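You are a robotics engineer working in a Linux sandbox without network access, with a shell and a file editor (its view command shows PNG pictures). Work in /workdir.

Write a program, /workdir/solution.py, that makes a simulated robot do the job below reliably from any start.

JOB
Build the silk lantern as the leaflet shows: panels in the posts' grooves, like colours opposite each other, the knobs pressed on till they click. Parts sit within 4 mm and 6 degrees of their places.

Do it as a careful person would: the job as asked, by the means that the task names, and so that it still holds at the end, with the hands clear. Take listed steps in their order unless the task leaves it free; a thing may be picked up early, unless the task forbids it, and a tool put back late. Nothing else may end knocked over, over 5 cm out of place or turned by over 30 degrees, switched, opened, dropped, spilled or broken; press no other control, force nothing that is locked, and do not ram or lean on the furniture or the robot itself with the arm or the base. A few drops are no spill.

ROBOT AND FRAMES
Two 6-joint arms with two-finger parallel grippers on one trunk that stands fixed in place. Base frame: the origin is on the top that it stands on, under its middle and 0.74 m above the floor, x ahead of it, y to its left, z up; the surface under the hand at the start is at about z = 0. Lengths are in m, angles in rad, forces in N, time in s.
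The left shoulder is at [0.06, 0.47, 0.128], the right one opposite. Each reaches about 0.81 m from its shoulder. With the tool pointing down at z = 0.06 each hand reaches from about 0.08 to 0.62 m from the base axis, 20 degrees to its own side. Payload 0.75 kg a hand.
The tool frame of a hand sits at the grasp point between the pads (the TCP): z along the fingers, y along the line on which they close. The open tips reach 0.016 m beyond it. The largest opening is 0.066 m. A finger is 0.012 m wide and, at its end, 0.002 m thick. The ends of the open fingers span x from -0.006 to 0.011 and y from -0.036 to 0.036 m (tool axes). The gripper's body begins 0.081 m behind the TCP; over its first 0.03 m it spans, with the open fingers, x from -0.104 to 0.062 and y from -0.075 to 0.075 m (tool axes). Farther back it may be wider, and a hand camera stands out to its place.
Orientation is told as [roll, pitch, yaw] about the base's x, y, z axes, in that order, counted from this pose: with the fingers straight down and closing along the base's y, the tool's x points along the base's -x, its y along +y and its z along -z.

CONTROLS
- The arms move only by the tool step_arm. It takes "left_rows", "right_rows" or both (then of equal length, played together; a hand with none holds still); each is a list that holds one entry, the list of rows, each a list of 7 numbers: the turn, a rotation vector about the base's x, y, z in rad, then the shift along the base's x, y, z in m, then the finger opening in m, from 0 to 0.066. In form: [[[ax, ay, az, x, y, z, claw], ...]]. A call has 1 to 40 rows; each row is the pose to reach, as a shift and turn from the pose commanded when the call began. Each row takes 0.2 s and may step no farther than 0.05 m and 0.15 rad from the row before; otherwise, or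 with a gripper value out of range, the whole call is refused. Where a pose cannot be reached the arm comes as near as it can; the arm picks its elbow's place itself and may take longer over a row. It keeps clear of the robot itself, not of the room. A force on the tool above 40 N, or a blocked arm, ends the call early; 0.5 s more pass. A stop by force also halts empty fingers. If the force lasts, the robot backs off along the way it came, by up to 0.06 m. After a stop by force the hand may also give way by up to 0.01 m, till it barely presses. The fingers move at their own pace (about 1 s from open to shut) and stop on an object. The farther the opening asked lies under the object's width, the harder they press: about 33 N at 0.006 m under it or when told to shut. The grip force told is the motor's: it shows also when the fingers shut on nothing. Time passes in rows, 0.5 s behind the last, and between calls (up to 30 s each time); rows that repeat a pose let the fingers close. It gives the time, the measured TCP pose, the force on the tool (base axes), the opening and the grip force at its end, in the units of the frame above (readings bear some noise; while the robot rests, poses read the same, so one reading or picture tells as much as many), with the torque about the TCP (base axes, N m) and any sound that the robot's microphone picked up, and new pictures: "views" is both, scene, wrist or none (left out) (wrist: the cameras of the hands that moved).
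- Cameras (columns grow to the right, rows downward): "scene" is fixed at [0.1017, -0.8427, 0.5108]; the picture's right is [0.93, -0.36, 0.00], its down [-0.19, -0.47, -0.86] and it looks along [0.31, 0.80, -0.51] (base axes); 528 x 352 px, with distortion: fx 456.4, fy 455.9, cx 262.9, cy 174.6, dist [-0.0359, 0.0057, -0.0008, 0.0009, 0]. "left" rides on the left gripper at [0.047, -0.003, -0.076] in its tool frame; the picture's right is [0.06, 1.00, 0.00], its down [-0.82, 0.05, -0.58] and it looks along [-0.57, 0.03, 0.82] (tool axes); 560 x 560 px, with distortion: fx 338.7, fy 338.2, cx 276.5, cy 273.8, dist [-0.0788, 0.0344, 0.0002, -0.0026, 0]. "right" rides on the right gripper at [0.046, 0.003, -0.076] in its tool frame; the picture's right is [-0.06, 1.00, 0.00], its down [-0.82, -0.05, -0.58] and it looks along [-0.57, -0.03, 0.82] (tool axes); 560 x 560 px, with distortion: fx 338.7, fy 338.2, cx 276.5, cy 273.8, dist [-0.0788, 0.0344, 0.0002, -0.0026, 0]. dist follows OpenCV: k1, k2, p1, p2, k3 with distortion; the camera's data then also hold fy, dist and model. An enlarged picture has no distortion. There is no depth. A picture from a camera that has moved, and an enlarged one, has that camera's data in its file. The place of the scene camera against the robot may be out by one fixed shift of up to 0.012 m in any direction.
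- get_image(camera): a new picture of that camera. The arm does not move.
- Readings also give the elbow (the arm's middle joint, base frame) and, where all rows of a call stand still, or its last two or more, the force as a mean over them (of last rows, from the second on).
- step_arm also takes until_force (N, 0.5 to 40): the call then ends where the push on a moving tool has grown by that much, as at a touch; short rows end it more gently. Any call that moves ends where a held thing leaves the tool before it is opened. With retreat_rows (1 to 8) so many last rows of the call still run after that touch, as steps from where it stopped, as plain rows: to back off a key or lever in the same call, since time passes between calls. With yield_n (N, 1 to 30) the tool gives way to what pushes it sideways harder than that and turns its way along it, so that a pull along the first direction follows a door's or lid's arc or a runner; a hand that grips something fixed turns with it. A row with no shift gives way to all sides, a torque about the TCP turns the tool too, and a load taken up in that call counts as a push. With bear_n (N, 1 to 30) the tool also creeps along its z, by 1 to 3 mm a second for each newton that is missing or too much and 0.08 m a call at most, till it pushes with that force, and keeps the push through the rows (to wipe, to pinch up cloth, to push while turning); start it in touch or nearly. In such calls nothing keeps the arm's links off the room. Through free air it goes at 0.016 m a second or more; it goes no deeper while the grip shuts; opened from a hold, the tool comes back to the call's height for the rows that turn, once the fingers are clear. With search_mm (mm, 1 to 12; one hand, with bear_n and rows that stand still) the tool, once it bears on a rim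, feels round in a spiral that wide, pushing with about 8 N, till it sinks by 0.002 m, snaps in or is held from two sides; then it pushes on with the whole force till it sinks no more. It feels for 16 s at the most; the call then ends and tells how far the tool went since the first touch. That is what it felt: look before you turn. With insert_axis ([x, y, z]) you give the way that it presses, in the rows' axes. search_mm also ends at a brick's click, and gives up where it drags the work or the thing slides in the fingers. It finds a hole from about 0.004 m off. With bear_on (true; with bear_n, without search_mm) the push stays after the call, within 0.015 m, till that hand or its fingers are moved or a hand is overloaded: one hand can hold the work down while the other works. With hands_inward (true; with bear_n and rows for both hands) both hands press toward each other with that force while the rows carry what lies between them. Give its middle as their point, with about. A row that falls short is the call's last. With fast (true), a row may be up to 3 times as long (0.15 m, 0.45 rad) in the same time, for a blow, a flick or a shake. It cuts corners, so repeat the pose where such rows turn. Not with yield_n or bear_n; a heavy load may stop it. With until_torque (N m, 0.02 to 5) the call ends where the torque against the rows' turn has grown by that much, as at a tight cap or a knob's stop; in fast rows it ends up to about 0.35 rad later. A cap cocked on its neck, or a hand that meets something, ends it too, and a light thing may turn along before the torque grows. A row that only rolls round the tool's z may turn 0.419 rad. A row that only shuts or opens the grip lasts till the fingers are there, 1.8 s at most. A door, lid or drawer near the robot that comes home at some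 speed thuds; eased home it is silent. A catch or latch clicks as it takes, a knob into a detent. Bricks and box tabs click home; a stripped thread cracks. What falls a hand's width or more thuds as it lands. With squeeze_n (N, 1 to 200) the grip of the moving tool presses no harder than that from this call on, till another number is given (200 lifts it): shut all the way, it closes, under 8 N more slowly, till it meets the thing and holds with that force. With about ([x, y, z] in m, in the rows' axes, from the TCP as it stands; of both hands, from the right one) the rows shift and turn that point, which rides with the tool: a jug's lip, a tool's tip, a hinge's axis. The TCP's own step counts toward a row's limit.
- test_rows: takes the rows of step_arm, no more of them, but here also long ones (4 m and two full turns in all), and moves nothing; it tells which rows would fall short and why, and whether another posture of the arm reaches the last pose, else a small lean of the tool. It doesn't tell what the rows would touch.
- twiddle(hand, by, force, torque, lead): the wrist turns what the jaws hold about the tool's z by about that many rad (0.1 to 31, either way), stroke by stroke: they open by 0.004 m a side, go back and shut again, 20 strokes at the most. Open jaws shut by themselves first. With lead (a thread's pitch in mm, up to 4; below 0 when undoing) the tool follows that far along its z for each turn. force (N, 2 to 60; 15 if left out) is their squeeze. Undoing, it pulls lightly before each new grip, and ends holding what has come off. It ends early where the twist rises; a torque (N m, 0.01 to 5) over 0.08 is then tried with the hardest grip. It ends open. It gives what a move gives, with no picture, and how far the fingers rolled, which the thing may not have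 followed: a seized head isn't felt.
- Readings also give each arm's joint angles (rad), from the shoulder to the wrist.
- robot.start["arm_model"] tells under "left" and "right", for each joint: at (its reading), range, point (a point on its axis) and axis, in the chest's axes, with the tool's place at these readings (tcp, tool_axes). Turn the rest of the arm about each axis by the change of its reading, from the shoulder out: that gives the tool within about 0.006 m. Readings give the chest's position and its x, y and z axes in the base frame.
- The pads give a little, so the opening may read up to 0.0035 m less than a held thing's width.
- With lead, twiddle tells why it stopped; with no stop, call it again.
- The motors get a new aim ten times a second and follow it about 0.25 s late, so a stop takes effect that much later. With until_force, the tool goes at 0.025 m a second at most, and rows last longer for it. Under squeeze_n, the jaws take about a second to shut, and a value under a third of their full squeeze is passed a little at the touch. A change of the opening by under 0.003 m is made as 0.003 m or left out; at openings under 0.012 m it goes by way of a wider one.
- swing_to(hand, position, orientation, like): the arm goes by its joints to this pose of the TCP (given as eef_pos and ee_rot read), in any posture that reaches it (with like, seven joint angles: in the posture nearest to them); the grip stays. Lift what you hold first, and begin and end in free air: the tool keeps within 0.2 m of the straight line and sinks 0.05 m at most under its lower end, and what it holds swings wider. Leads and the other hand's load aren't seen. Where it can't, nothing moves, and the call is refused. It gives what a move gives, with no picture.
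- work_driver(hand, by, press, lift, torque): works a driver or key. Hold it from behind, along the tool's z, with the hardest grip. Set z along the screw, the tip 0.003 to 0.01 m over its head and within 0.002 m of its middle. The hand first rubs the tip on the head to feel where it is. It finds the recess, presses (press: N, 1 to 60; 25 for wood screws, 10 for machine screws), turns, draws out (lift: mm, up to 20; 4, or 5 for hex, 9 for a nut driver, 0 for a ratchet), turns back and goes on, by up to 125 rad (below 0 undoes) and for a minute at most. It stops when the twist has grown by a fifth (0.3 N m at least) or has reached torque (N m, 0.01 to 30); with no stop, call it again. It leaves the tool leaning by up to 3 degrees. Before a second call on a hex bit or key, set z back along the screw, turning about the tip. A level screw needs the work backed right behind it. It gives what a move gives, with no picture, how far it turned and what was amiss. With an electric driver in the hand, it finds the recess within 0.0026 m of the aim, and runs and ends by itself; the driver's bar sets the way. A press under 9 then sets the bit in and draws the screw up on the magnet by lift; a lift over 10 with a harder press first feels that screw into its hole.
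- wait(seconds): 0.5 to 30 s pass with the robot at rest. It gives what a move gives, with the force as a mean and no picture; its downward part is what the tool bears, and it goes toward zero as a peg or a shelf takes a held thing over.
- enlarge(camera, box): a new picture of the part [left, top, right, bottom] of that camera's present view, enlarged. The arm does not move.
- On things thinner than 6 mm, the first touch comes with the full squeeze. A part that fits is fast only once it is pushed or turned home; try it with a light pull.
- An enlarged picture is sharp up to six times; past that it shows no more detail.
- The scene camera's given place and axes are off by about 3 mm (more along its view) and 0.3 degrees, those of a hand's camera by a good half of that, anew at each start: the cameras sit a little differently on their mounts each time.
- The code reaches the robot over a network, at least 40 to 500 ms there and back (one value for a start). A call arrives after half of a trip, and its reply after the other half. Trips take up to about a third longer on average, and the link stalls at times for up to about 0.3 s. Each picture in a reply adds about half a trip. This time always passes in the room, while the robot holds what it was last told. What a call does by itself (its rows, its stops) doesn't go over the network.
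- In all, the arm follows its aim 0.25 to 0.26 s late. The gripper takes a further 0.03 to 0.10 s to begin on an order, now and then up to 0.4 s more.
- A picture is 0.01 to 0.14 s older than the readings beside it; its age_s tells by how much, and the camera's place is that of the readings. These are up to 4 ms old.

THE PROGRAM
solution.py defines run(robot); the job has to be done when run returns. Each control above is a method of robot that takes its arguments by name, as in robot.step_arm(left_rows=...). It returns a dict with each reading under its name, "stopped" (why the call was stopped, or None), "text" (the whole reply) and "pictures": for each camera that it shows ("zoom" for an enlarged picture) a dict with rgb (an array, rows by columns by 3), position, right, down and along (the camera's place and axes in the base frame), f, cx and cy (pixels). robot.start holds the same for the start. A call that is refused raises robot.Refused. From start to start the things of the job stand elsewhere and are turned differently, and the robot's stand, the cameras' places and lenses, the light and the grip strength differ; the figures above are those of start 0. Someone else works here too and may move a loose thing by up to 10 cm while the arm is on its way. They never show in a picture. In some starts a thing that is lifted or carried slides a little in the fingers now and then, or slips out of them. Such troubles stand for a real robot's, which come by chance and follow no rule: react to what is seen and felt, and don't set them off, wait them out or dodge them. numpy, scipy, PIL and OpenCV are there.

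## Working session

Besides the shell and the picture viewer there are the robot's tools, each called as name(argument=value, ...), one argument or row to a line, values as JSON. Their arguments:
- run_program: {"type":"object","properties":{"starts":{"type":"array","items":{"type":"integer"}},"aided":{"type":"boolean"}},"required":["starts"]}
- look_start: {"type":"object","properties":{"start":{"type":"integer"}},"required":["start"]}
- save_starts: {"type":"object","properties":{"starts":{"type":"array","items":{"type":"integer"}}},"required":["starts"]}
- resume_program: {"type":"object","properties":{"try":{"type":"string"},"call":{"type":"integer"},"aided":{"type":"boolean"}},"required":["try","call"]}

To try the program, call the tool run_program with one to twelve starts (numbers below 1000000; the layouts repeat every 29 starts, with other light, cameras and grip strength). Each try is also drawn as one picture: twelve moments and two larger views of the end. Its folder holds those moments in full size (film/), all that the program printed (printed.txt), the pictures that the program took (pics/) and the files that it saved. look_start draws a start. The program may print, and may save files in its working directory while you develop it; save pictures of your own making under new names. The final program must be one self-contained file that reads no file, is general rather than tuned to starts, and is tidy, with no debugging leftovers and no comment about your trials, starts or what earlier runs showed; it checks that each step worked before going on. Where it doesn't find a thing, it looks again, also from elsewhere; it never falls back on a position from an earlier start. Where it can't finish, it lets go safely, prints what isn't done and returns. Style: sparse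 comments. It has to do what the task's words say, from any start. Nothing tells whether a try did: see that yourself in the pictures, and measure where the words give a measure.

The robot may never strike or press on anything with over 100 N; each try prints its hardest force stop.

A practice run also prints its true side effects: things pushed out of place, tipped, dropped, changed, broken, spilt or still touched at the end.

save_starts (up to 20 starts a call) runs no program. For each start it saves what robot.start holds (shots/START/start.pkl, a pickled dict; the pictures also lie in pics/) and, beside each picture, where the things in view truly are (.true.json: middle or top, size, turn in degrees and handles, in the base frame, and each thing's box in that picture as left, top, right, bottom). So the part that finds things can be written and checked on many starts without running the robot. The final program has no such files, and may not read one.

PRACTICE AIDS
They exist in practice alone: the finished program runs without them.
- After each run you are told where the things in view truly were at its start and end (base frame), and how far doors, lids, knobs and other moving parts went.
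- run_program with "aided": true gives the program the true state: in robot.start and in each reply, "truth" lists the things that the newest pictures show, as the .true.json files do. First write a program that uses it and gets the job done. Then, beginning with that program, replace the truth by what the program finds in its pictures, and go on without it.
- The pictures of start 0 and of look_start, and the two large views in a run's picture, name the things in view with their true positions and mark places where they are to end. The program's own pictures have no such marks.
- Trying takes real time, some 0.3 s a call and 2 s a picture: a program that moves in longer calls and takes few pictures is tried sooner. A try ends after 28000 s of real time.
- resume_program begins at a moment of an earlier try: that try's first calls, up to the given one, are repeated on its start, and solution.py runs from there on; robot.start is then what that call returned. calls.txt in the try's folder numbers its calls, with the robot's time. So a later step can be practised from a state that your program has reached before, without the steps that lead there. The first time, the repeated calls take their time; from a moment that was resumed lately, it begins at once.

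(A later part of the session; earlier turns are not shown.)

```bash
cd /workdir && ls && wc -l src/*.py devlog.py scen.py && cat mk.sh && cat src/p1_core.py
```

```text
a1.py
a2.py
a3.py
a4.py
a4.txt
a5.py
a6.py
a7.py
a8.py
a9.py
c1.py
c2.py
c3.py
cal0.py
cap.py
cases
d1.py
d2.py
d3.py
d4.py
dev.py
devlog.py
e1.py
e2.py
e3.py
e4.py
e5.py
e6.py
e7.py
ed.py
exp1.py
f1.py
f2.py
kin0.py
lib0.py
mem.py
mk.sh
mont.py
o2.py
ov.py
pat
pat.py
pics
rp.py
rr.py
runs
scen.py
shots
sl.sh
sm.py
snap.py
snaps
solution.py
src
src_v1
src_v2
src_v3
st.sh
start0
t1.py
t2.py
truth.py
v
x1.py
   370 src/p1_core.py
   655 src/p2_vision.py
   333 src/p3_arm.py
   305 src/p4_scene.py
   248 src/p5_grasps.py
   524 src/p6_job.py
    31 devlog.py
    33 scen.py
  2499 total
cd /workdir && cat src/p*.py devlog.py > solution.py
if [ -n "$1" ]; then echo "SCEN='$1'" >> solution.py; cat scen.py >> solution.py; fi
python -c "import solution"
"""Builds the silk lantern: candle, posts, panels, frame, knobs.

Every part is tracked by fitting its model to the edges in the hand cameras' pictures. The same
filter learns how far the arms are from their readings. Each part is steered home by sight.
"""
import contextlib
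import itertools

import cv2
import numpy as np
from scipy.ndimage import median_filter
from scipy.spatial import ConvexHull
from scipy.spatial.transform import Rotation

MM = 0.001
DEG = np.pi / 180
X, Y, Z = np.eye(3)
TOOL_DOWN = np.diag([-1.0, 1.0, -1.0])
RNG = np.random.default_rng(0)


class Trouble(Exception):
    """A step did not work."""


class Defeat(Trouble):
    """Trying again would not help."""


class Astray(Trouble):
    """A thing is not where it was thought to be."""

    def __init__(self, thing, how='is not in its place'):
        super().__init__('the %s %s' % (thing.name, how))
        self.thing = thing


# ---------------------------------------------------------------- poses

def rot_x(a):
    c, s = np.cos(a), np.sin(a)
    return np.array([[1.0, 0, 0], [0, c, -s], [0, s, c]])


def rot_y(a):
    c, s = np.cos(a), np.sin(a)
    return np.array([[c, 0, s], [0, 1.0, 0], [-s, 0, c]])


def rot_z(a):
    c, s = np.cos(a), np.sin(a)
    return np.array([[c, -s, 0], [s, c, 0], [0, 0, 1.0]])


def rot_of(vector):
    return cv2.Rodrigues(np.array(vector, float))[0]


def turn_of(R):
    return Rotation.from_matrix(R[:3, :3]).as_rotvec()


def pose(p=(0, 0, 0), R=None):
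    T = np.eye(4)
    T[:3, 3] = p
    if R is not None:
        T[:3, :3] = R
    return T


def inv(T):
    return pose(-T[:3, 3] @ T[:3, :3], T[:3, :3].T)


def apply(T, points):
    return np.asarray(points, float) @ T[:3, :3].T + T[:3, 3]


def shifted(T, by):
    return pose(T[:3, 3] + by, T[:3, :3])


def skew(v):
    return np.array([[0, -v[2], v[1]], [v[2], 0, -v[0]], [-v[1], v[0], 0]])


def adjoint(T):
    A = np.zeros((6, 6))
    A[:3, :3] = A[3:, 3:] = T[:3, :3]
    A[3:, :3] = skew(T[:3, 3]) @ T[:3, :3]
    return A


def norm(v):
    return np.linalg.norm(v, axis=-1)


def unit(v):
    v = np.asarray(v, float)
    return v / (norm(v)[..., None] + 1e-12)


def yaw_of(T):
    return np.arctan2(T[1, 0], T[0, 0])


def tilt_of(T):
    return np.arccos(np.clip(T[2, 2], -1, 1))


def blend(A, B, t):
    return pose(A[:3, 3] + t * (B[:3, 3] - A[:3, 3]), rot_of(t * turn_of(B[:3, :3] @ A[:3, :3].T)) @ A[:3, :3])


def spread(turn_deg, shift_mm):
    return np.r_[np.broadcast_to(turn_deg, 3) * DEG, np.broadcast_to(shift_mm, 3) * MM]


# ---------------------------------------------------------------- kinematics

class Chain:
    """A six-joint arm with a spherical wrist; all links point up at zero."""

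    def __init__(self, start, side):
        model = start['arm_model'][side]
        points = np.array(model['point'])
        self.shoulder = points[1] + np.round(start['chest position'], 3)
        self.upper, self.fore = norm(points[3] - points[1]), norm(points[5] - points[3])
        self.hand = round(norm(model['tcp'] - points[5]), 3)
        outward = np.cross(model['axis'][1], Z) @ (points[3] - points[1])
        self.bend = np.arctan2(outward, points[3, 2] - points[1, 2]) - model['at'][1]
        self.low, self.high = np.array(model['range'])[[0, 1, 3, 4, 5, 6]].T.copy()
        self.low[2] = self.bend + 0.26
        self.low[4] = 0.22

    def links(self, q):
        """The tool's pose, the joints' axes and a point on each."""
        A = rot_z(q[0])
        B = A @ rot_y(q[1] + q[2])
        C = B @ rot_z(q[3])
        R = C @ rot_y(q[4]) @ rot_z(q[5])
        lean = q[1] + self.bend
        elbow = self.shoulder + self.upper * (A[:, 0] * np.sin(lean) + Z * np.cos(lean))
        wrist = elbow + self.fore * B[:, 2]
        axes = np.array([Z, A[:, 1], A[:, 1], B[:, 2], C[:, 1], R[:, 2]])
        points = np.array([self.shoulder, self.shoulder, elbow, wrist, wrist, wrist])
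        return pose(wrist + self.hand * R[:, 2], R), axes, points

    def forward(self, q):
        return self.links(q)[0]

    def solve(self, T, margin=None):
        """Joint angles for a tool pose; with a margin, None unless they are that far inside their ranges."""
        w = T[:3, 3] - self.hand * T[:3, 2] - self.shoulder
        c = (w @ w - self.upper ** 2 - self.fore ** 2) / (2 * self.upper * self.fore)
        b = np.arccos(np.clip(c, -1, 1))
        lean = np.arctan2(np.hypot(w[0], w[1]), w[2]) - np.arctan2(self.fore * np.sin(b), self.upper + self.fore * np.cos(b))
        waist = np.arctan2(w[1], w[0])
        M = (rot_z(waist) @ rot_y(lean + b)).T @ T[:3, :3]
        q = np.array([waist, lean - self.bend, b + self.bend, np.arctan2(M[1, 2], M[0, 2]),
                      np.arccos(np.clip(M[2, 2], -1, 1)), np.arctan2(M[2, 1], -M[2, 0])])
        return q if margin is None or self.room(q) >= margin else None

    def room(self, q):
        return min((q - self.low).min(), (self.high - q).min())


# ---------------------------------------------------------------- shapes

TABLE, WOOD, BRASS, WAX, FLAME, PINK, TEAL, BLACK, PINE, SILK, PAPER = range(11)
SIDES = 12
PITCH = 54 * MM
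CORNERS = [np.array([sx * PITCH, sy * PITCH, 0]) for sx, sy in ((-1, -1), (1, -1), (1, 1), (-1, 1))]
BASE_TOP = 30 * MM
SOCKET_FLOOR = 8 * MM
POST_WOOD = 137 * MM
POST_TIP = 159 * MM
PANEL_W, PANEL_H = 96 * MM, 114 * MM
FRAME_H = 12 * MM
STAND_FLOOR = 8 * MM
STAND_TOP = 28 * MM


class Shape:
    """Convex solids, plus the edges and round outlines that show in a picture. Given in mm."""

    def __init__(self):
        self.planes, self.stuff, self.cloud, self.edges, self.rounds = [], [], [], [], []

    def solid(self, points, stuff):
        points = np.array(points, float) * MM
        planes = np.unique(ConvexHull(points).equations.round(7), axis=0)
        self.planes.append(np.resize(planes, (SIDES + 2, 4)))
        self.stuff.append(stuff)
        self.cloud.append(points)
        on = np.abs(points @ planes[:, :3].T + planes[:, 3]) < 1e-5
        for i, j in itertools.combinations(range(len(points)), 2):
            if (on[i] & on[j]).sum() >= 2:
                count = min(12, int(norm(points[i] - points[j]) / 0.012))
                self.cloud.append(np.linspace(points[i], points[j], count + 2)[1:-1])

    def edge(self, a, b, slack=0.15, dark=(0, 0, 0), border=False):
        """dark points to the darker side; a border counts only where two materials meet."""
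        self.edges.append(np.r_[np.array(a) * MM, np.array(b) * MM, dark, slack * MM, border, 1])

    def loop(self, points, slack=0.15, hole=False, border=False):
        points = np.array(points, float)
        for a, b in zip(points, np.roll(points, -1, 0)):
            self.edge(a, b, slack, unit(points.mean(0) - (a + b) / 2) * hole, border)
            self.edges[-1][-1] = max(1, len(points) / 4) if hole else 1

    def box(self, low, high, stuff, edges=True):
        points = np.array(list(itertools.product(*zip(low, high))), float)
        self.solid(points, stuff)
        for a, b in itertools.combinations(points, 2):
            if edges and (a != b).sum() == 1:
                self.edge(a, b)

    def turned(self, profile, stuff, slack=0.15, solid=None):
        self.rounds.append((np.concatenate([ring(r, z, 40) for r, z in profile]) * MM, slack * MM))
        r, low, high = solid or (max(r for r, _ in profile), profile[0][1], profile[-1][1])
        self.solid(np.r_[ring(r, low, SIDES), ring(r, high, SIDES)], stuff)

    def done(self):
        self.planes, self.stuff = np.array(self.planes), np.array(self.stuff)
        self.edges = np.array(self.edges).reshape(-1, 12)
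        self.cloud = np.concatenate(self.cloud)
        self.middle = (self.cloud.min(0) + self.cloud.max(0)) / 2
        self.radius = norm(self.cloud - self.middle).max()
        return self

    def samples(self):
        """Points just under the surface: (the points, the number of each one's material, the materials)."""
        points = RNG.uniform(self.cloud.min(0), self.cloud.max(0), (12000, 3))
        depth = np.array([(points @ planes[:, :3].T + planes[:, 3]).max(1) for planes in self.planes])
        stuff = np.where(np.abs(depth.min(0) + 1.5 * MM) < 1.5 * MM, self.stuff[depth.argmin(0)], -1)
        stuffs = np.unique(stuff[stuff >= 0])
        groups = [points[stuff == s][:max(14, int(70 * (stuff == s).sum() / (stuff >= 0).sum()))] for s in stuffs]
        return np.concatenate(groups), np.repeat(np.arange(len(groups)), [len(g) for g in groups]), stuffs

    def distance(self, points):
        out = points @ self.planes[..., :3].reshape(-1, 3).T + self.planes[..., 3].ravel()
        return out.reshape(*points.shape[:-1], len(self.planes), -1).max(-1).min(-1)


def compound(parts):
    """One shape made of (shape, pose) parts."""
    s = Shape()
    for shape, T in parts:
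        s.planes += list(shape.planes @ inv(T))
        s.stuff += list(shape.stuff)
        s.cloud.append(apply(T, shape.cloud))
        e = shape.edges
        s.edges += list(np.c_[apply(T, e[:, :3]), apply(T, e[:, 3:6]), e[:, 6:9] @ T[:3, :3].T, e[:, 9:]])
        s.rounds += [(apply(T, points), slack) for points, slack in shape.rounds]
    return s.done()


def ring(r, z, n, at=(0, 0)):
    a = np.arange(n) * 2 * np.pi / n
    return np.c_[at[0] + r * np.cos(a), at[1] + r * np.sin(a), np.full(n, z)]


def square(half, z, at=(0, 0)):
    return np.array([[at[0] + sx * half, at[1] + sy * half, z] for sx, sy in ((-1, -1), (1, -1), (1, 1), (-1, 1))])


def base_shape():
    s = Shape()
    s.box((-78, -78, 0), (78, 78, 30), WOOD)
    for c in CORNERS:
        s.loop(square(10.6, 29.6, c / MM), 0.4, hole=True)
    s.loop(ring(19.8, 29.6, 16), 0.5, hole=True)
    return s.done()


def groove_edges(s, R):
    def at(*p):
        return R @ p
    for y in (-3.2, 3.2):
        s.edge(at(10, y, 137), at(5, y, 137), 0.1)
        s.edge(at(10, y, 137), at(10, y, 20), 0.15, dark=at(0, -np.sign(y), 0))
    s.edge(at(5, -3.2, 137), at(5, 3.2, 137), 0.1)


def post_shape(grooves=(0, 1)):
    """The grooves face +x and +y."""
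    s = Shape()
    s.box((-10, -10, 0), (10, 10, 137), WOOD, edges=False)
    s.loop(square(10, 0), hole=-1)
    for k in range(4):
        R = rot_z(k * np.pi / 2)
        s.edge(R @ (10, 10, 0), R @ (10, 10, 137))
        for y in (-1, 1):
            s.edge(R @ (10, 10 * y, 137), R @ (10, 3.2 * y, 137), 0.1)
        if k in grooves:
            groove_edges(s, R)
    s.turned([(3.5, 137), (3.5, 155), (1.2, 159)], BRASS, 0.1, solid=(3.5, 137, 157))
    return s.done()


def panel_shape(colour):
    s = Shape()
    for low, high in (((-48, 0), (-39, 114)), ((39, 0), (48, 114)), ((-39, 0), (39, 9)), ((-39, 105), (39, 114))):
        s.box((low[0], -2.5, low[1]), (high[0], 2.5, high[1]), WOOD, edges=False)
    s.box((-39, -0.5, 9), (39, 0.5, 105), colour, edges=False)
    outline = [(-48, 0), (48, 0), (48, 114), (-48, 114)]
    for x, z in outline:
        s.edge((x, -2.5, z), (x, 2.5, z), 0.1)
    for y in (-1, 1):
        s.loop([(x, 2.5 * y, z) for x, z in outline])
        for depth in (2.5, 0.5):
            s.loop([(x, depth * y, z) for x, z in ((-39, 9), (39, 9), (39, 105), (-39, 105))], 0.25, border=True)
    return s.done()


def frame_shape():
    s = Shape()
    for k in range(4):
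        s.solid(np.array(list(itertools.product((-68, 68), (40, 68), (0, 12)))) @ rot_z(k * np.pi / 2), WOOD)
    for half in (40, 68):
        s.loop(square(half, 0), 0.2)
        s.loop(square(half, 12))
    for a, b in zip(square(68, 0), square(68, 12)):
        s.edge(a, b)
    for c in CORNERS:
        s.loop(ring(4.2, 12, 8, c / MM), 0.2, hole=True)
    return s.done()


def candle_shape():
    s = Shape()
    s.turned([(19, 0), (19, 48)], WAX, 0.2)
    s.loop(ring(19, 48, 24), 0.2)
    s.turned([(1.5, 48), (4, 54), (3.3, 59), (0.6, 65)], FLAME, 0.4, solid=(3.5, 48, 62))
    return s.done()


def knob_shape():
    s = Shape()
    s.turned([(8.3, 0), (8.3, 12)], BRASS, 0.2)
    s.turned([(8.6, 12), (10.6, 15), (11, 18.5), (9.8, 22), (6, 24.3), (1, 25)], BRASS, 0.25, solid=(10, 13.5, 23))
    return s.done()


def plain_shape(low, high, stuff, edges=False):
    s = Shape()
    s.box(low, high, stuff, edges)
    return s.done()


def finger_shape(sign):
    """The inner face of the tip lies at y = 0."""
    def slab(z, x0, x1, inner, outer):
        return [(x, y * sign, z) for x in (x0, x1) for y in (inner, outer)]
    s = Shape()
    s.solid(slab(16, -2.5, 7.5, 0, 2) + slab(-50, -20.7, 16, 4.9, 42), BLACK)
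    s.solid(slab(-50, -20.7, 16, 4.9, 42) + slab(-81, -24, 22, 7, 42), BLACK)
    s.edge((7.5, 0, 16), (-2.5, 0, 16), 0.3)
    s.edge((-2.5, 0, 16), (-15.3, 3.4 * sign, -30.3), 0.3)
    s.edge((7.5, 2 * sign, 16), (10, 14 * sign, -3.8), 0.5)
    return s.done()


def palm_shape():
    s = Shape()
    for low, high in (((-45, -75, -125), (62, 75, -81)), ((-112, -30, -160), (-45, 30, -85)),
                      ((28, -22, -81), (64, 22, -66)), ((-42, -45, -235), (42, 45, -125))):
        s.box(low, high, BLACK, edges=False)
    return s.done()
```

```bash
cd /workdir && cat src/p2_vision.py
```

```text
# ---------------------------------------------------------------- the estimate

class Node:
    """A frame whose pose in its parent is being estimated."""

    def __init__(self, world, name, parent, T, sigma=(), shape=None):
        self.name, self.parent, self.T, self.shape = name, parent, T, shape
        self.part = world.grow(sigma)
        world.nodes.append(self)

    def local(self):
        return self.T

    def pose(self):
        return self.local() if self.parent is None else self.parent.pose() @ self.local()

    def own_twists(self):
        return adjoint(self.pose())

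    def twists(self, size):
        J = np.zeros((6, size)) if self.parent is None else self.parent.twists(size)
        if self.part.stop > self.part.start:
            J[:, self.part] = self.own_twists()
        return J

    def nudge(self, d):
        self.T = self.T @ pose(d[3:], rot_of(d[:3]))

    def level(self, up=Z):
        """A frame at the middle of the shape with its z along up, as a pose in this node."""
        return pose(self.shape.middle, self.pose()[:3, :3].T @ rot_of(unit(np.cross(Z, up)) * np.arccos(up[2])))

    def within(self, other):
        return self is other or (self.parent is not None and self.parent.within(other))


class ToolNode(Node):
    """The true tool: joint offsets, sag under gravity and loose play on top of the readings."""

    OFFSET = np.array([1.2, 1.0, 1.0, 2.6, 2.0, 2.4]) * DEG
    SAG = np.array([0.8, 0.8, 0.8, 1.0]) * DEG
    PLAY = np.array([0.06, 0.05, 0.06, 0.12, 0.12, 0.12]) * DEG

    def __init__(self, world, name, parent, chain, q):
        super().__init__(world, name, parent, np.zeros(16), np.r_[self.OFFSET, self.SAG, self.PLAY])
        self.chain, self.q = chain, q

    def loads(self, q):
        """The weight that joints 1 to 4 bear, about 1 at most."""
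        T, axes, points = self.chain.links(q)
        masses = np.array([(points[1] + points[2]) / 2, (points[2] + points[3]) / 2, points[3] + 0.09 * T[:3, 2]])
        arms = masses[None] - points[1:5, None]
        moments = axes[1:5, None, 1] * arms[..., 0] - axes[1:5, None, 0] * arms[..., 1]
        return (moments * [[0.8, 1.0, 1.2], [0, 2.2, 2.6], [0, 0, 11], [0, 0, 11]]).sum(1)

    def terms(self, q):
        return np.c_[np.eye(6), np.eye(6)[:, 1:5] * self.loads(q), np.eye(6)]

    def true_joints(self, q):
        return q + self.terms(q) @ self.T

    def local(self):
        return self.chain.forward(self.true_joints(self.q))

    def own_twists(self):
        _, axes, points = self.chain.links(self.true_joints(self.q))
        return adjoint(self.parent.pose()) @ np.r_[axes.T, np.cross(points, axes).T] @ self.terms(self.q)

    def nudge(self, d):
        self.T = self.T + d

    def pose_at(self, q):
        return self.parent.pose() @ self.chain.forward(self.true_joints(q))

    def joints_for(self, T, margin=None):
        """The readings at which the tool truly has this pose."""
        true = self.chain.solve(inv(self.parent.pose()) @ T)
        q = true - self.terms(true) @ self.T
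        q = true - self.terms(q) @ self.T
        fits = margin is None or (self.chain.room(q) >= margin and true[2] > self.chain.bend + 0.1)
        return q if fits else None


class World:
    def __init__(self):
        self.nodes, self.P, self.keep_out = [], np.zeros((0, 0)), {}

    def grow(self, sigma):
        n = len(self.P)
        self.P = np.pad(self.P, (0, len(sigma)))
        self.P[n:, n:] = np.diag(np.square(sigma))
        return slice(n, len(self.P))

    def place(self, node, parent, T, sigma):
        """Starts afresh with a node at the pose T in this parent."""
        node.parent, node.T = parent, T
        self.P[node.part] = self.P[:, node.part] = 0
        self.P[node.part, node.part] = np.diag(np.square(sigma))

    def doubt(self, node, sigma, about=None):
        """Widens a node's uncertainty; about is the frame of sigma, as a pose in the node."""
        A = np.eye(6) if about is None else adjoint(about)
        self.P[node.part, node.part] += A @ np.diag(np.square(sigma)) @ A.T

    def joints_moved(self, tool, q):
        keep = np.exp(-(np.abs(q - tool.q) / 0.08 + norm(q - tool.q) / 0.3) ** 2)
        play = slice(tool.part.stop - 6, tool.part.stop)
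        self.P[play] *= keep[:, None]
        self.P[:, play] *= keep
        self.P[play, play] += np.diag((1 - keep ** 2) * tool.PLAY ** 2)
        tool.T = np.r_[tool.T[:-6], tool.T[-6:] * keep]
        tool.q = q

    def nudge(self, d):
        for node in self.nodes:
            if d[node.part].any():
                node.nudge(d[node.part])

    def update(self, H, miss, sigma):
        gain = np.linalg.solve(H @ self.P @ H.T + np.diag(np.square(sigma)), H @ self.P).T
        self.nudge(gain @ miss)
        self.P = self.P - gain @ H @ self.P

    def snapshot(self):
        return self.P.copy(), [(node, node.parent, node.T, node.shape) for node in self.nodes]

    def restore(self, saved):
        self.P[:len(saved[0]), :len(saved[0])] = saved[0]
        for node, node.parent, node.T, node.shape in saved[1]:
            pass

    def relative(self, node, to):
        """How the state moves a node as seen from another, in that one's axes."""
        return adjoint(inv(to.pose())) @ (node.twists(len(self.P)) - to.twists(len(self.P)))

    def bodies(self):
        return [node for node in self.nodes if node.shape is not None]


# ---------------------------------------------------------------- pictures

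# Lightness, redness and yellowness of log colours, against the table top.
TONE = np.array([[1 / 3, 1 / 3, 1 / 3], [2.5, -2.5, 0], [0, 1.5, -1.5]])
LOOKS = np.array([[0, 0, 0], [-0.65, 0.2, -0.1], [-0.5, 0.3, 1.0], [0.15, -0.2, -0.17], [-0.2, 0.5, 0.7],
                  [-0.35, 0.76, -0.48], [-0.55, -1.25, -0.28], [-1.2, -0.28, -0.3], [0, 0, 0], [-0.4, 0, -0.4], [0, 0, 0]])


def above(value, limit, soft):
    return np.clip((value - limit) / (2 * soft) + 0.5, 0, 1)


def likeness(tones, stuff):
    light, red, yellow = np.moveaxis(tones, -1, 0)
    rosy = red - yellow
    if stuff in (TABLE, PINE):
        return above(0.13, np.abs(rosy), 0.04) * above(yellow, -0.1, 0.04) * above(0.3, yellow, 0.1)
    if stuff == WOOD:
        return above(rosy, 0.12, 0.05) * above(0.75, rosy, 0.1) * above(-0.03, light, 0.05)
    if stuff in (BRASS, FLAME):
        return above(yellow, 0.35, 0.15) * above(0.1, rosy, 0.1) * above(red, -0.5, 0.1)
    if stuff in (WAX, PAPER):
        return above(-0.09, yellow, 0.04) * above(light, -0.3, 0.15) * above(0.16, np.abs(rosy), 0.05)
    if stuff == SILK:
        return np.maximum(likeness(tones, PINK), likeness(tones, TEAL))
    if stuff == PINK:
        return above(rosy, 0.75, 0.15) * above(-0.1, yellow, 0.1)
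    if stuff == TEAL:
        return above(-0.6, red, 0.15) * above(0.1, yellow, 0.1)
    return above(-0.5, light, 0.15) * above(0.14, rosy, 0.05) * above(-0.12, yellow, 0.05)


class View:
    def __init__(self, picture, camera):
        self.camera, self.rgb = camera, np.ascontiguousarray(picture['rgb'])
        self.f = np.array([picture['f'], picture.get('fy', picture['f'])], float)
        self.c = np.array([picture['cx'], picture['cy']], float)
        self.k = np.array(picture.get('dist', np.zeros(5)), float)
        self.size = np.array(self.rgb.shape[1::-1])
        self.grid = np.stack(np.meshgrid(*(np.arange(2, n, 4) for n in self.size)), -1)
        self.slopes, self.maps = {}, {}
        self.q = camera.parent.q
        self.tones = np.log(self.rgb + np.float32(10)) @ TONE.T.astype(np.float32)

    def pose(self):
        return self.camera.parent.pose_at(self.q) @ self.camera.T

    def hide(self, hidden):
        """Leaves out of searches the pixels where these bodies show."""
        numbers = [number for number, body in enumerate(self.bodies) if body in hidden]
        self.open = cv2.resize(np.float32(~np.isin(self.who, numbers)), tuple(self.size))

    def balance(self, world):
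        """Notes which body should show where, and takes the table's colour as zero."""
        rays, self.bodies, T = self.rays(self.grid.reshape(-1, 2)), world.bodies(), self.pose()
        depth, who, _ = cast(self.bodies, T, rays, -1.5 * MM)
        self.who = who.reshape(self.grid.shape[:2])
        self.hide([b for b in self.bodies if b.shape.stuff[0] == BLACK or b.within(self.camera.parent)])
        x, y, _ = apply(T, rays * depth[:, None]).T
        tones = self.tones[2::4, 2::4].reshape(-1, 3)[(who < 0) & (x > 0.1) & (x < 0.52) & (np.abs(y + 0.17) < 0.38)]
        known = self.camera.table
        if len(known) >= 3:
            tones = tones[norm(tones[:, 1:] - np.median(known, 0)[1:]) < 0.15]
        if len(tones) > 400:
            middle = np.median(tones, 0)
            middle = np.median(tones[np.argsort(norm(tones - middle))[:len(tones) * 2 // 3]], 0)
            known.append(middle)
        self.tones = self.tones - np.float32(known[-1] if known else np.median(self.tones, (0, 1)))
        return self

    def shows(self, stuff, pixels):
        """How much these pixels look like a material."""
        if stuff not in self.maps:
            self.maps[stuff] = np.uint8(255 * likeness(cv2.GaussianBlur(self.tones, (0, 0), 0.8), stuff))
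        return pick_up(self.maps[stuff], pixels) / np.float32(255)

    def distort(self, xy):
        x, y, k = xy[..., 0], xy[..., 1], self.k
        r2 = x * x + y * y
        g = 1 + k[0] * r2 + k[1] * r2 * r2
        return np.stack([x * g + 2 * k[2] * x * y + k[3] * (r2 + 2 * x * x),
                         y * g + k[2] * (r2 + 2 * y * y) + 2 * k[3] * x * y], -1)

    def pixels(self, points):
        """From points in the camera's axes."""
        return self.distort(np.clip(points[..., :2] / np.maximum(points[..., 2:], 1e-3), -3, 3)) * self.f + self.c

    def rays(self, pixels):
        xy = seen = (np.asarray(pixels, float) - self.c) / self.f
        for _ in range(5):
            xy = xy + seen - self.distort(xy)
        return np.concatenate([xy, np.ones_like(xy[..., :1])], -1)

    def inside(self, pixels, margin=4):
        return ((pixels >= margin) & (pixels <= self.size - 1 - margin)).all(-1)

    def slope(self, blur):
        if blur not in self.slopes:
            tones = cv2.GaussianBlur(self.tones, (0, 0), blur)
            self.slopes[blur] = [cv2.Sobel(tones, cv2.CV_32F, *d, scale=blur * 2.5 / 8) for d in ((1, 0), (0, 1))]
        return self.slopes[blur]


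def pick_up(image, pixels):
    pixels = pixels.astype(np.float32)
    return cv2.remap(image, pixels[..., 0], pixels[..., 1], cv2.INTER_LINEAR, borderMode=cv2.BORDER_REPLICATE)


def cast(bodies, camera_pose, rays, shrink=0.0):
    """Depth, body number and material that each ray meets first; the table's number is -1."""
    down = -(rays @ camera_pose[2, :3])
    depth = np.where(down > 1e-3, (camera_pose[2, 3] + 2 * MM) / np.maximum(down, 1e-3), 9.0)
    who, stuff = np.full(len(rays), -1), np.full(len(rays), TABLE)
    along = unit(rays)
    for number, body in enumerate(bodies):
        T, shape = inv(body.pose()) @ camera_pose, body.shape
        middle = (shape.middle - T[:3, 3]) @ T[:3, :3]
        near = np.flatnonzero(middle @ middle - np.maximum(along @ middle, 0) ** 2 < shape.radius ** 2)
        if not len(near):
            continue
        out = shape.planes[..., :3] @ T[:3, 3] + shape.planes[..., 3] + shrink
        rate = (rays[near] @ T[:3, :3].T @ shape.planes[..., :3].reshape(-1, 3).T).reshape(-1, *out.shape) + 1e-12
        t = -out / rate
        enter, leave = np.where(rate < 0, t, -9).max(2), np.where(rate > 0, t, 9).min(2)
        enter = np.where((enter < leave) & (enter > 0.02), enter, 9)
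        hit = enter.min(1) < depth[near]
        depth[near[hit]], who[near[hit]] = enter.min(1)[hit], number
        stuff[near[hit]] = shape.stuff[enter.argmin(1)[hit]]
    return depth, who, stuff


def segments(shape, T):
    """The shape's edges and outlines for a pose T in the camera, with a group number for each."""
    rows, groups = [shape.edges], [np.arange(len(shape.edges))]
    for points, slack in shape.rounds:
        seen = apply(T, points)
        if seen[:, 2].min() > 0.01:
            hull = points[cv2.convexHull((seen[:, :2] / seen[:, 2:]).astype(np.float32), returnPoints=False)[:, 0]]
            rows.append(np.c_[hull, np.roll(hull, -1, 0), np.tile([0, 0, 0, slack, 0, 1], (len(hull), 1))])
            run = (np.roll(hull, -1, 0) - hull) @ T[:2, :3].T
            groups.append(sum(map(len, groups)) + ((np.arctan2(run[:, 1], run[:, 0]) + np.pi) // 1.6).astype(int))
    return np.concatenate(rows), np.concatenate(groups)


class Marks:
    """Points on the edges of one body that a view should show."""

    def __init__(self, world, view, body, gap=5.0, clear=3.0):
        self.view, self.body = view, body
        camera = view.camera.pose()
        T = inv(camera) @ body.pose()
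        rows, groups = segments(body.shape, T)
        a, b = apply(T, rows[:, :3]), apply(T, rows[:, 3:6])
        length = np.minimum(norm(view.pixels(a) - view.pixels(b)), 2000) / gap
        ends = np.cumsum(length)
        at = np.arange(0.5, ends[-1] if len(ends) else 0)
        e = np.searchsorted(ends, at)
        t = 1 - (ends[e] - at) / length[e]
        za, zb = np.maximum(a[e, 2], 0.01), np.maximum(b[e, 2], 0.01)
        t = t * za / (t * za + (1 - t) * zb)
        rows, groups = rows[e], groups[e]
        points = rows[:, :3] + t[:, None] * (rows[:, 3:6] - rows[:, :3])
        seen = apply(T, points)
        pixels = view.pixels(seen)
        keep = view.inside(pixels, 5) & (seen[:, 2] > 0.02)
        rows, groups, points, seen, pixels = (v[keep] for v in (rows, groups, points, seen, pixels))
        along = unit(view.pixels(seen + 0.1 * MM * unit(rows[:, 3:6] - rows[:, :3]) @ T[:3, :3].T) - pixels)
        normal = along[:, ::-1] * (-1, 1)

        bodies = world.bodies()
        me = bodies.index(body)
        depth = seen[:, 2]
        free = cast(bodies, camera, seen / depth[:, None], 0.25 * MM)[0] > depth - 1.2 * MM
        sides = np.concatenate([pixels - clear * normal, pixels + clear * normal])
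        far, who, stuff = (v.reshape(2, -1) for v in cast(bodies, camera, view.rays(sides)))
        free &= ~((who != me) & (far < depth - 3 * MM)).any(0) & (who == me).any(0)
        free &= (rows[:, 10] == 0) | ((who == me).all(0) & (stuff[0] != stuff[1]))
        expect = LOOKS[stuff[1]] - LOOKS[stuff[0]]
        darker = ((view.pixels(seen + 0.1 * MM * rows[:, 6:9] @ T[:3, :3].T) - pixels) * normal).sum(1)
        hinted = (stuff[0] == stuff[1]) & rows[:, 6:9].any(1)
        expect[hinted] = np.outer(-np.sign(darker[hinted]), X)
        self.points, self.normal, self.groups = points[free], normal[free], groups[free]
        self.expect, self.slack = unit(expect[free]), (rows[:, 9] * view.f[0] / depth)[free]
        self.doubt = np.where(hinted[free], 0, np.where(self.expect.any(1), 0.2, 1))
        self.share = np.bincount(self.groups)[self.groups] * rows[free, 11] if free.any() else np.zeros(0)
< truncated lines 327-380 >
...rmal = self.normal[chosen, None]
        z = RNG.normal(size=(3 * count, 6)) * np.where(scale > 1.5, 1.3, 0)
        z[0] = 0
        for blur in np.array([5.0, 3.0, 3.0, 1.6, 1.6])[-rounds:]:
            at = pixels[:, None] + (J @ axes @ z.T).transpose(0, 2, 1)
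            gx, gy = (pick_up(s, at) for s in self.view.slope(blur))
            across, lengthwise = gx * normal[..., :1] + gy * normal[..., 1:], gx * normal[..., 1:] - gy * normal[..., :1]
            g = np.maximum(self.strength(across, chosen) - 0.7 * norm(lengthwise), 0)
            score = (g / (g + 0.25)).mean(0) - 0.004 * (z ** 2).sum(1)
            best = z[np.argsort(-score)[:count // 20]]
            z = np.repeat(best, 20, 0)
            z[1:] += RNG.normal(size=(len(z) - 1, 6)) * np.minimum(0.5 * blur / scale, 0.6)
        return root @ axes @ best[0]


def fit(world, views, bodies):
    """Fits the bodies to the views. Gives, for each, the share of its marks that lie on edges and their number."""
    size = len(world.P)
    moved, eye = np.zeros(size), np.eye(size)

    def settle(marks, widths, P, moved):
        for width in widths:
            H, g = np.zeros((size, size)), np.zeros(size)
            for m in marks:
                A = world.relative(m.body, m.view.camera)
                h, pull = m.information(width)
                H += A.T @ h @ A
                g += A.T @ pull
            d = np.linalg.solve(eye + P @ H, P @ g - moved)
            world.nudge(d)
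            moved = moved + d
        P = np.linalg.solve(eye + P @ H, P)
        return (P + P.T) / 2, moved

    P = world.P
    for view, body in itertools.product(views, bodies):
        m = Marks(world, view, body)
        if len(m) < 8:
            continue
        A = world.relative(body, view.camera)
        cover, J = A @ P @ A.T, m.project()[1]
        doubt = np.sqrt(np.einsum('nij,jk,nik->', J, cover, J) / len(m))
        d = np.zeros(size)
        if doubt > 2.5:
            d = P @ A.T @ np.linalg.solve(cover + 1e-14 * np.eye(6), m.search(cover, 5 if doubt > 8 else 4))
            world.nudge(d)
            m = Marks(world, view, body)
        if len(m):
            m.measure(8)
            P, d = settle([m], (2.2, 1.6, 1.2, 1.0), P, d)
        moved += d
    for view in views:
        view.slopes.clear()
    marks = [m for m in (Marks(world, view, body) for view in views for body in bodies) if len(m)]
    for m in marks:
        m.measure(5)
    if marks:
        world.P, _ = settle(marks, (1.2, 0.9, 0.7, 0.7), world.P, moved)
    found = {}
    for body in bodies:
        mine = [m for m in marks if m.body is body]
        for m in mine:
            m.match(1.0)
        quality = np.concatenate([m.quality for m in mine] + [[]])
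        found[body] = (float((quality > 0.25).mean()) if len(quality) else 0.0, len(quality))
    return found


def most(values, span):
    return cv2.dilate(values, np.ones((span, 1)))[:, 0]


def end_scores(view, pixels, joint, free):
    """How much each row of a strip of pixels looks like the end of a bar. joint is how far inside it is jointed."""
    s = (np.arange(len(pixels)) - len(pixels) // 2) * MM / 8
    tones = cv2.GaussianBlur(pick_up(view.tones, pixels), (0, 0), 1.5)
    slopes = norm(np.gradient(cv2.blur(tones, (7, 1)), axis=0))
    across, outside = slopes[:, [24, 32, 40]].min(1), np.minimum(most(slopes[:, 3], 7), most(slopes[:, 61], 7))
    along = norm(np.gradient(cv2.blur(tones, (1, 7)), axis=1))
    sides = np.minimum(along[:, 6:18].max(1), along[:, 47:59].max(1))
    middle = median_filter(tones[:, 24:41].mean(1), (25, 1))
    step = np.pad(norm(middle[14:] - middle[:-14]), 7)

    def level(values, at, span=1):
        return np.interp(s + at, s, cv2.blur(values / (values + 0.012), (1, span))[:, 0])

    if not free:
        across = cv2.GaussianBlur(across, (1, 0), 0, sigmaY=3)[:, 0]
    score = level(across, 0) - 0.5 * (s / 0.02) ** 2 + 0.4 * step / (step + 0.2)
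    if joint:
        score += 0.8 * level(most(across, 7), joint) - 0.6 * level(most(across, max(1, int(-8 * joint / MM) - 20)), joint / 2)
    if free:
        score += 0.7 * (level(sides, -2.2 * MM, 24) - level(sides, 2.2 * MM, 24))
        score -= np.interp(s - 8 * MM, s, np.clip(most(step, 101) * 2 - 0.4, 0, 1))
        score -= 0.4 * np.clip(1.5 * outside / (across + 0.005) - 0.5, 0, 1)
    score[(across < np.maximum(most(across, 7), 0.002)) | ~view.inside(pixels[:, 32], 12)] = 0
    return score


def bar_end(views, T, corner, free, trust=0.0):
    """How far a corner of a held panel lies from its place: (the way across the line of sight, how far, how clearly).

    The panel, at T in the camera, shows edge-on, as an even strip that stops at a free corner. A joint lies 9 mm
    inside each top corner. Views from different places differ only in what lies behind.
    """
    ray, outward = corner - inv(T)[:3, 3], np.sign(corner[0]) * X
    way = unit(np.cross(Y, ray))
    way *= np.sign(way @ outward)
    joint = ray - 9 * MM * outward
    joint = joint @ way * norm(ray) / (joint @ unit(ray)) if corner[2] else 0
    s, y = np.arange(-160, 161) * MM / 8, np.arange(-32, 33) * MM / 8
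    points = apply(T, corner + s[:, None, None] * way + y[:, None] * Y)
    scores = np.array([end_scores(view, view.pixels(points), joint, free) for view in views])
    near = np.array([most(score, 5) for score in scores])
    best = (near.mean(0) + trust * np.exp(-(s / 0.6 / MM) ** 4)).argmax()
    return way, s[(scores * (np.abs(s - s[best]) < 0.3 * MM)).argmax(1)].mean(), near[:, best].min()


def colour_match(world, view, body):
    """The share of the body's expected pixels that have its colours, and how many pixels those are."""
    T = view.pose()
    seen = apply(inv(T) @ body.pose(), body.shape.cloud)
    if seen[:, 2].max() < 0.02:
        return 0.0, 0
    pixels = view.pixels(seen[seen[:, 2] > 0.01])
    low, high = np.clip([pixels.min(0), pixels.max(0)], 0, view.size - 1)
    pixels, bodies = RNG.uniform(low, high, (1200, 2)), world.bodies()
    _, who, stuff = cast(bodies, T, view.rays(pixels), 0.25 * MM)
    mine = who == bodies.index(body)
    total = sum(view.shows(s, pixels[None, mine & (stuff == s)]).sum() for s in set(stuff[mine]))
    return total / max(mine.sum(), 1), int(mine.mean() * np.prod(high - low))


# ---------------------------------------------------------------- finding things on the table

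CELL = 2.5 * MM


def pattern(parts, heights, only=None):
    """Level cuts through (shape, pose) parts: where the chief material is (+) and just is not (-)."""
    reach = int((max(norm(apply(T, shape.cloud)[:, :2]).max() for shape, T in parts) + 0.022) / CELL)
    grid = np.stack(np.meshgrid(*[np.arange(-reach, reach + 1) * CELL] * 2), -1)
    cuts = []
    for z in heights:
        points = np.concatenate([grid, np.full((*grid.shape[:2], 1), z)], -1)
        gap = np.concatenate([(apply(inv(T), points) @ shape.planes[..., :3].transpose(0, 2, 1)[:, None]
                               + shape.planes[:, None, None, :, 3]).max(-1) for shape, T in parts])
        stuffs = np.concatenate([shape.stuff for shape, _ in parts])
        gap = {s: gap[stuffs == s].min(0) for s in set(stuffs) if only in (None, s)}
        areas = {s: g < (-1.5 * MM if g.min() < -4 * MM else 1.3 * MM) for s, g in gap.items()}
        stuff, inner = max(areas.items(), key=lambda item: item[1].sum())
        away = cv2.distanceTransform((~inner).astype(np.uint8), cv2.DIST_L2, 5) * CELL
        outer = (away > 7 * MM) & (away < 18 * MM)
        cuts.append((stuff, z, (inner / inner.sum() - outer / outer.sum()).astype(np.float32)))
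    return cuts


class Plan:
    """The views laid over each other on level planes."""

    def __init__(self, views, low=(0.0, -0.66), high=(0.76, 0.32)):
        self.views, self.cuts = views, {}
        self.grid = np.stack(np.meshgrid(*(np.arange(a, b, CELL) for a, b in zip(low, high))), -1).astype(np.float32)
        self.barred = self.grid[..., 1] > 0.25

    def level(self, z):
        return np.concatenate([self.grid, np.full_like(self.grid[..., :1], z)], -1)

    def bar(self, shape, T):
        self.barred |= shape.distance(apply(inv(T), self.level(5 * MM))) < 0

    def cut(self, stuff, z):
        if (stuff, z) not in self.cuts:
            total, count = 0, 0
            for view in self.views:
                seen = apply(inv(view.pose()), self.level(z))
                pixels = view.pixels(seen)
                weight = view.inside(pixels, 2) * (seen[..., 2] > 0.05) * pick_up(view.open, pixels)
                total, count = total + weight * view.shows(stuff, pixels), count + weight
            self.cuts[stuff, z] = (total / np.maximum(count + 0.3 * (len(self.views) > 1), 1)).astype(np.float32)
        return self.cuts[stuff, z]

    def search(self, cuts, yaws=(0.0,), count=6, apart=0.025):
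        """The best places for a pattern, as (score, pose)."""
        scores = np.zeros((len(yaws), *self.grid.shape[:2]), np.float32)
        for stuff, z, kernel in cuts:
            for score, yaw in zip(scores, yaws):
                turn = cv2.getRotationMatrix2D((len(kernel) // 2,) * 2, -yaw / DEG, 1)
                score += cv2.filter2D(self.cut(stuff, z), -1, cv2.warpAffine(kernel, turn, kernel.shape),
                                      borderType=cv2.BORDER_CONSTANT) / len(cuts)
        best, found = np.where(self.barred, -9, scores.max(0)), []
        for _ in range(count):
            i, j = np.unravel_index(best.argmax(), best.shape)
            found.append((float(best[i, j]), pose(np.r_[self.grid[i, j], 0], rot_z(yaws[scores[:, i, j].argmax()]))))
            best[norm(self.grid - self.grid[i, j]) < apart] = -9
        return found


# ---------------------------------------------------------------- finding things that are lost

class Evidence:
    """What some views show that the known bodies do not explain. It tells where a lost shape may lie."""

    def __init__(self, views, known, shape):
        self.shape, self.views, self.seeds = shape, [], []
        self.points, self.layer, stuffs = shape.samples()
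        for view in views:
            T, rays = view.pose(), view.rays(view.grid)
            depth, who, stuff = (v.reshape(view.who.shape) for v in cast(known, T, rays.reshape(-1, 3), -1.5 * MM))
            x, y, z = np.moveaxis(apply(T, rays * depth[..., None]), -1, 0)
            valid = (view.open[2::4, 2::4] > 0.99) & (x > 0) & (x < 0.78) & (y > -0.555) & (y < 0.27) & (z < 0.2) & (stuff != PAPER)
            usual = sum((stuff == s) * view.shows(s, view.grid) for s in np.unique(stuff))
            telling = np.stack([valid & (cv2.dilate(np.uint8(stuff == s), np.ones((3, 3))) == 0) for s in stuffs], -1)
            gain = np.stack([view.shows(s, view.grid) for s in stuffs], -1)
            gain = np.float32(telling * ((gain + (gain * telling).max(-1, keepdims=True)) / 2 - usual[..., None]))
            gains = [cv2.GaussianBlur(gain, (0, 0), blur).reshape(gain.shape) for blur in (1.6, 0.5)]
            self.views.append((view, inv(T), [np.pad(v, ((1, 1), (1, 1), (0, 0))) for v in (*gains, telling, depth[..., None])]))
            hits = np.argwhere((gain > 0.3) & (rays @ T[2, :3] < -0.1)[..., None])
            for i, j, layer in hits[RNG.integers(len(hits), size=3000)] if len(hits) else ():
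                ray = T[:3, :3] @ rays[i, j]
                self.seeds.append((*(T[:3, 3] + ray * (0.19 * RNG.random() ** 2 - T[2, 3]) / ray[2]), layer))

    def tally(self, points, layer, sharp):
        """For each point: how much the views speak for its material there, and how many of them could."""
        total = count = 0
        for view, T, (*gains, telling, depth) in self.views:
            seen = apply(T, points)
            j, i = np.moveaxis(np.clip(view.pixels(seen) / 4 + 1, 0, len(depth) - 1).astype(int), -1, 0)
            shown = (seen[..., 2] > 0.02) & (seen[..., 2] < depth[i, j, 0] + 5 * MM)
            total, count = total + shown * gains[sharp][i, j, layer], count + shown * telling[i, j, layer] * 1.0
        return total, count

    def scores(self, poses, sharp=1):
        total, count = self.tally(self.points @ poses[:, :3, :3].transpose(0, 2, 1) + poses[:, None, :3, 3], self.layer, sharp)
        return total.mean(1) / (count.mean(1) + 0.7)

    def worth(self, view, point):
        """How well a view shows a point."""
        seen = apply(inv(view.pose()), point)
        pixel = view.pixels(seen)
        return view.inside(pixel, 20) * pick_up(view.open, pixel[None, None])[0, 0] * (seen[2] > 0.05) / norm(seen)

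    def search(self, rests=None, swing=np.pi):
        """The likeliest poses: anyhow, or on the table in one of these orientations, turned by up to swing."""
        seeds, n = np.array(self.seeds).reshape(-1, 4), 6000
        if not len(seeds):
            return []
        total, shown = self.tally(seeds[:, :3], seeds[:, 3].astype(int), 0)
        seeds = seeds[np.argsort(-total / (shown + 1))[RNG.integers(len(seeds) // 8 + 1, size=n)]]
        mates = self.points[(RNG.random((n, len(self.layer))) + (self.layer == seeds[:, 3:])).argmax(1)]
        poses, corners = np.tile(np.eye(4), (n, 1, 1)), self.shape.cloud[ConvexHull(self.shape.cloud).vertices]
        turns = Rotation.from_rotvec(np.outer(RNG.uniform(-swing, swing, n), Z)).as_matrix()
        poses[:, :3, :3] = turns @ np.array(rests)[RNG.integers(len(rests), size=n)] if rests else Rotation.from_quat(RNG.normal(size=(n, 4))).as_matrix()
        poses[:, :3, 3] = seeds[:, :3] - (poses[:, :3, :3] @ mates[..., None])[..., 0]

        def judge(poses, sharp):
            lowest = (poses[:, 2, :3] @ corners.T).min(1) + poses[:, 2, 3]
            poses[:, 2, 3] -= lowest if rests else np.minimum(lowest, 0)
            return self.scores(poses, sharp) - (0 if rests else 0.5 * np.maximum(lowest - BASE_TOP, 0))

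        poses = poses[np.argsort(-judge(poses, 0))[:48]]
        for step in np.geomspace(0.014, 0.001, 12):
            moves = RNG.normal(size=(len(poses), 30, 6)) * step * RNG.random((len(poses), 30, 1)) * (np.arange(30) > 0)[:, None]
            turns = moves[..., :3].reshape(-1, 3) * (Z if rests else 1) * min(1.5 / self.shape.radius, 50)
            tried = np.repeat(poses, 30, 0)
            middles = tried[:, :3, :3] @ self.shape.middle + tried[:, :3, 3] + moves[..., 3:].reshape(-1, 3)
            tried[:, :3, :3] = Rotation.from_rotvec(turns).as_matrix() @ tried[:, :3, :3]
            tried[:, :3, 3] = middles - tried[:, :3, :3] @ self.shape.middle
            scores = judge(tried, int(step < 0.005)).reshape(-1, 30)
            order = np.argsort(-scores.max(1))[:max(12, len(poses) - 4)]
            poses = tried[order * 30 + scores.argmax(1)[order]]
        found = []
        for T in poses:
            if all(norm(apply(T, self.points)[:, None] - apply(other, self.points)).min(1).mean() > 0.15 * self.shape.radius for other in found):
                found.append(T)
        return found[:2 if rests else 3]
```

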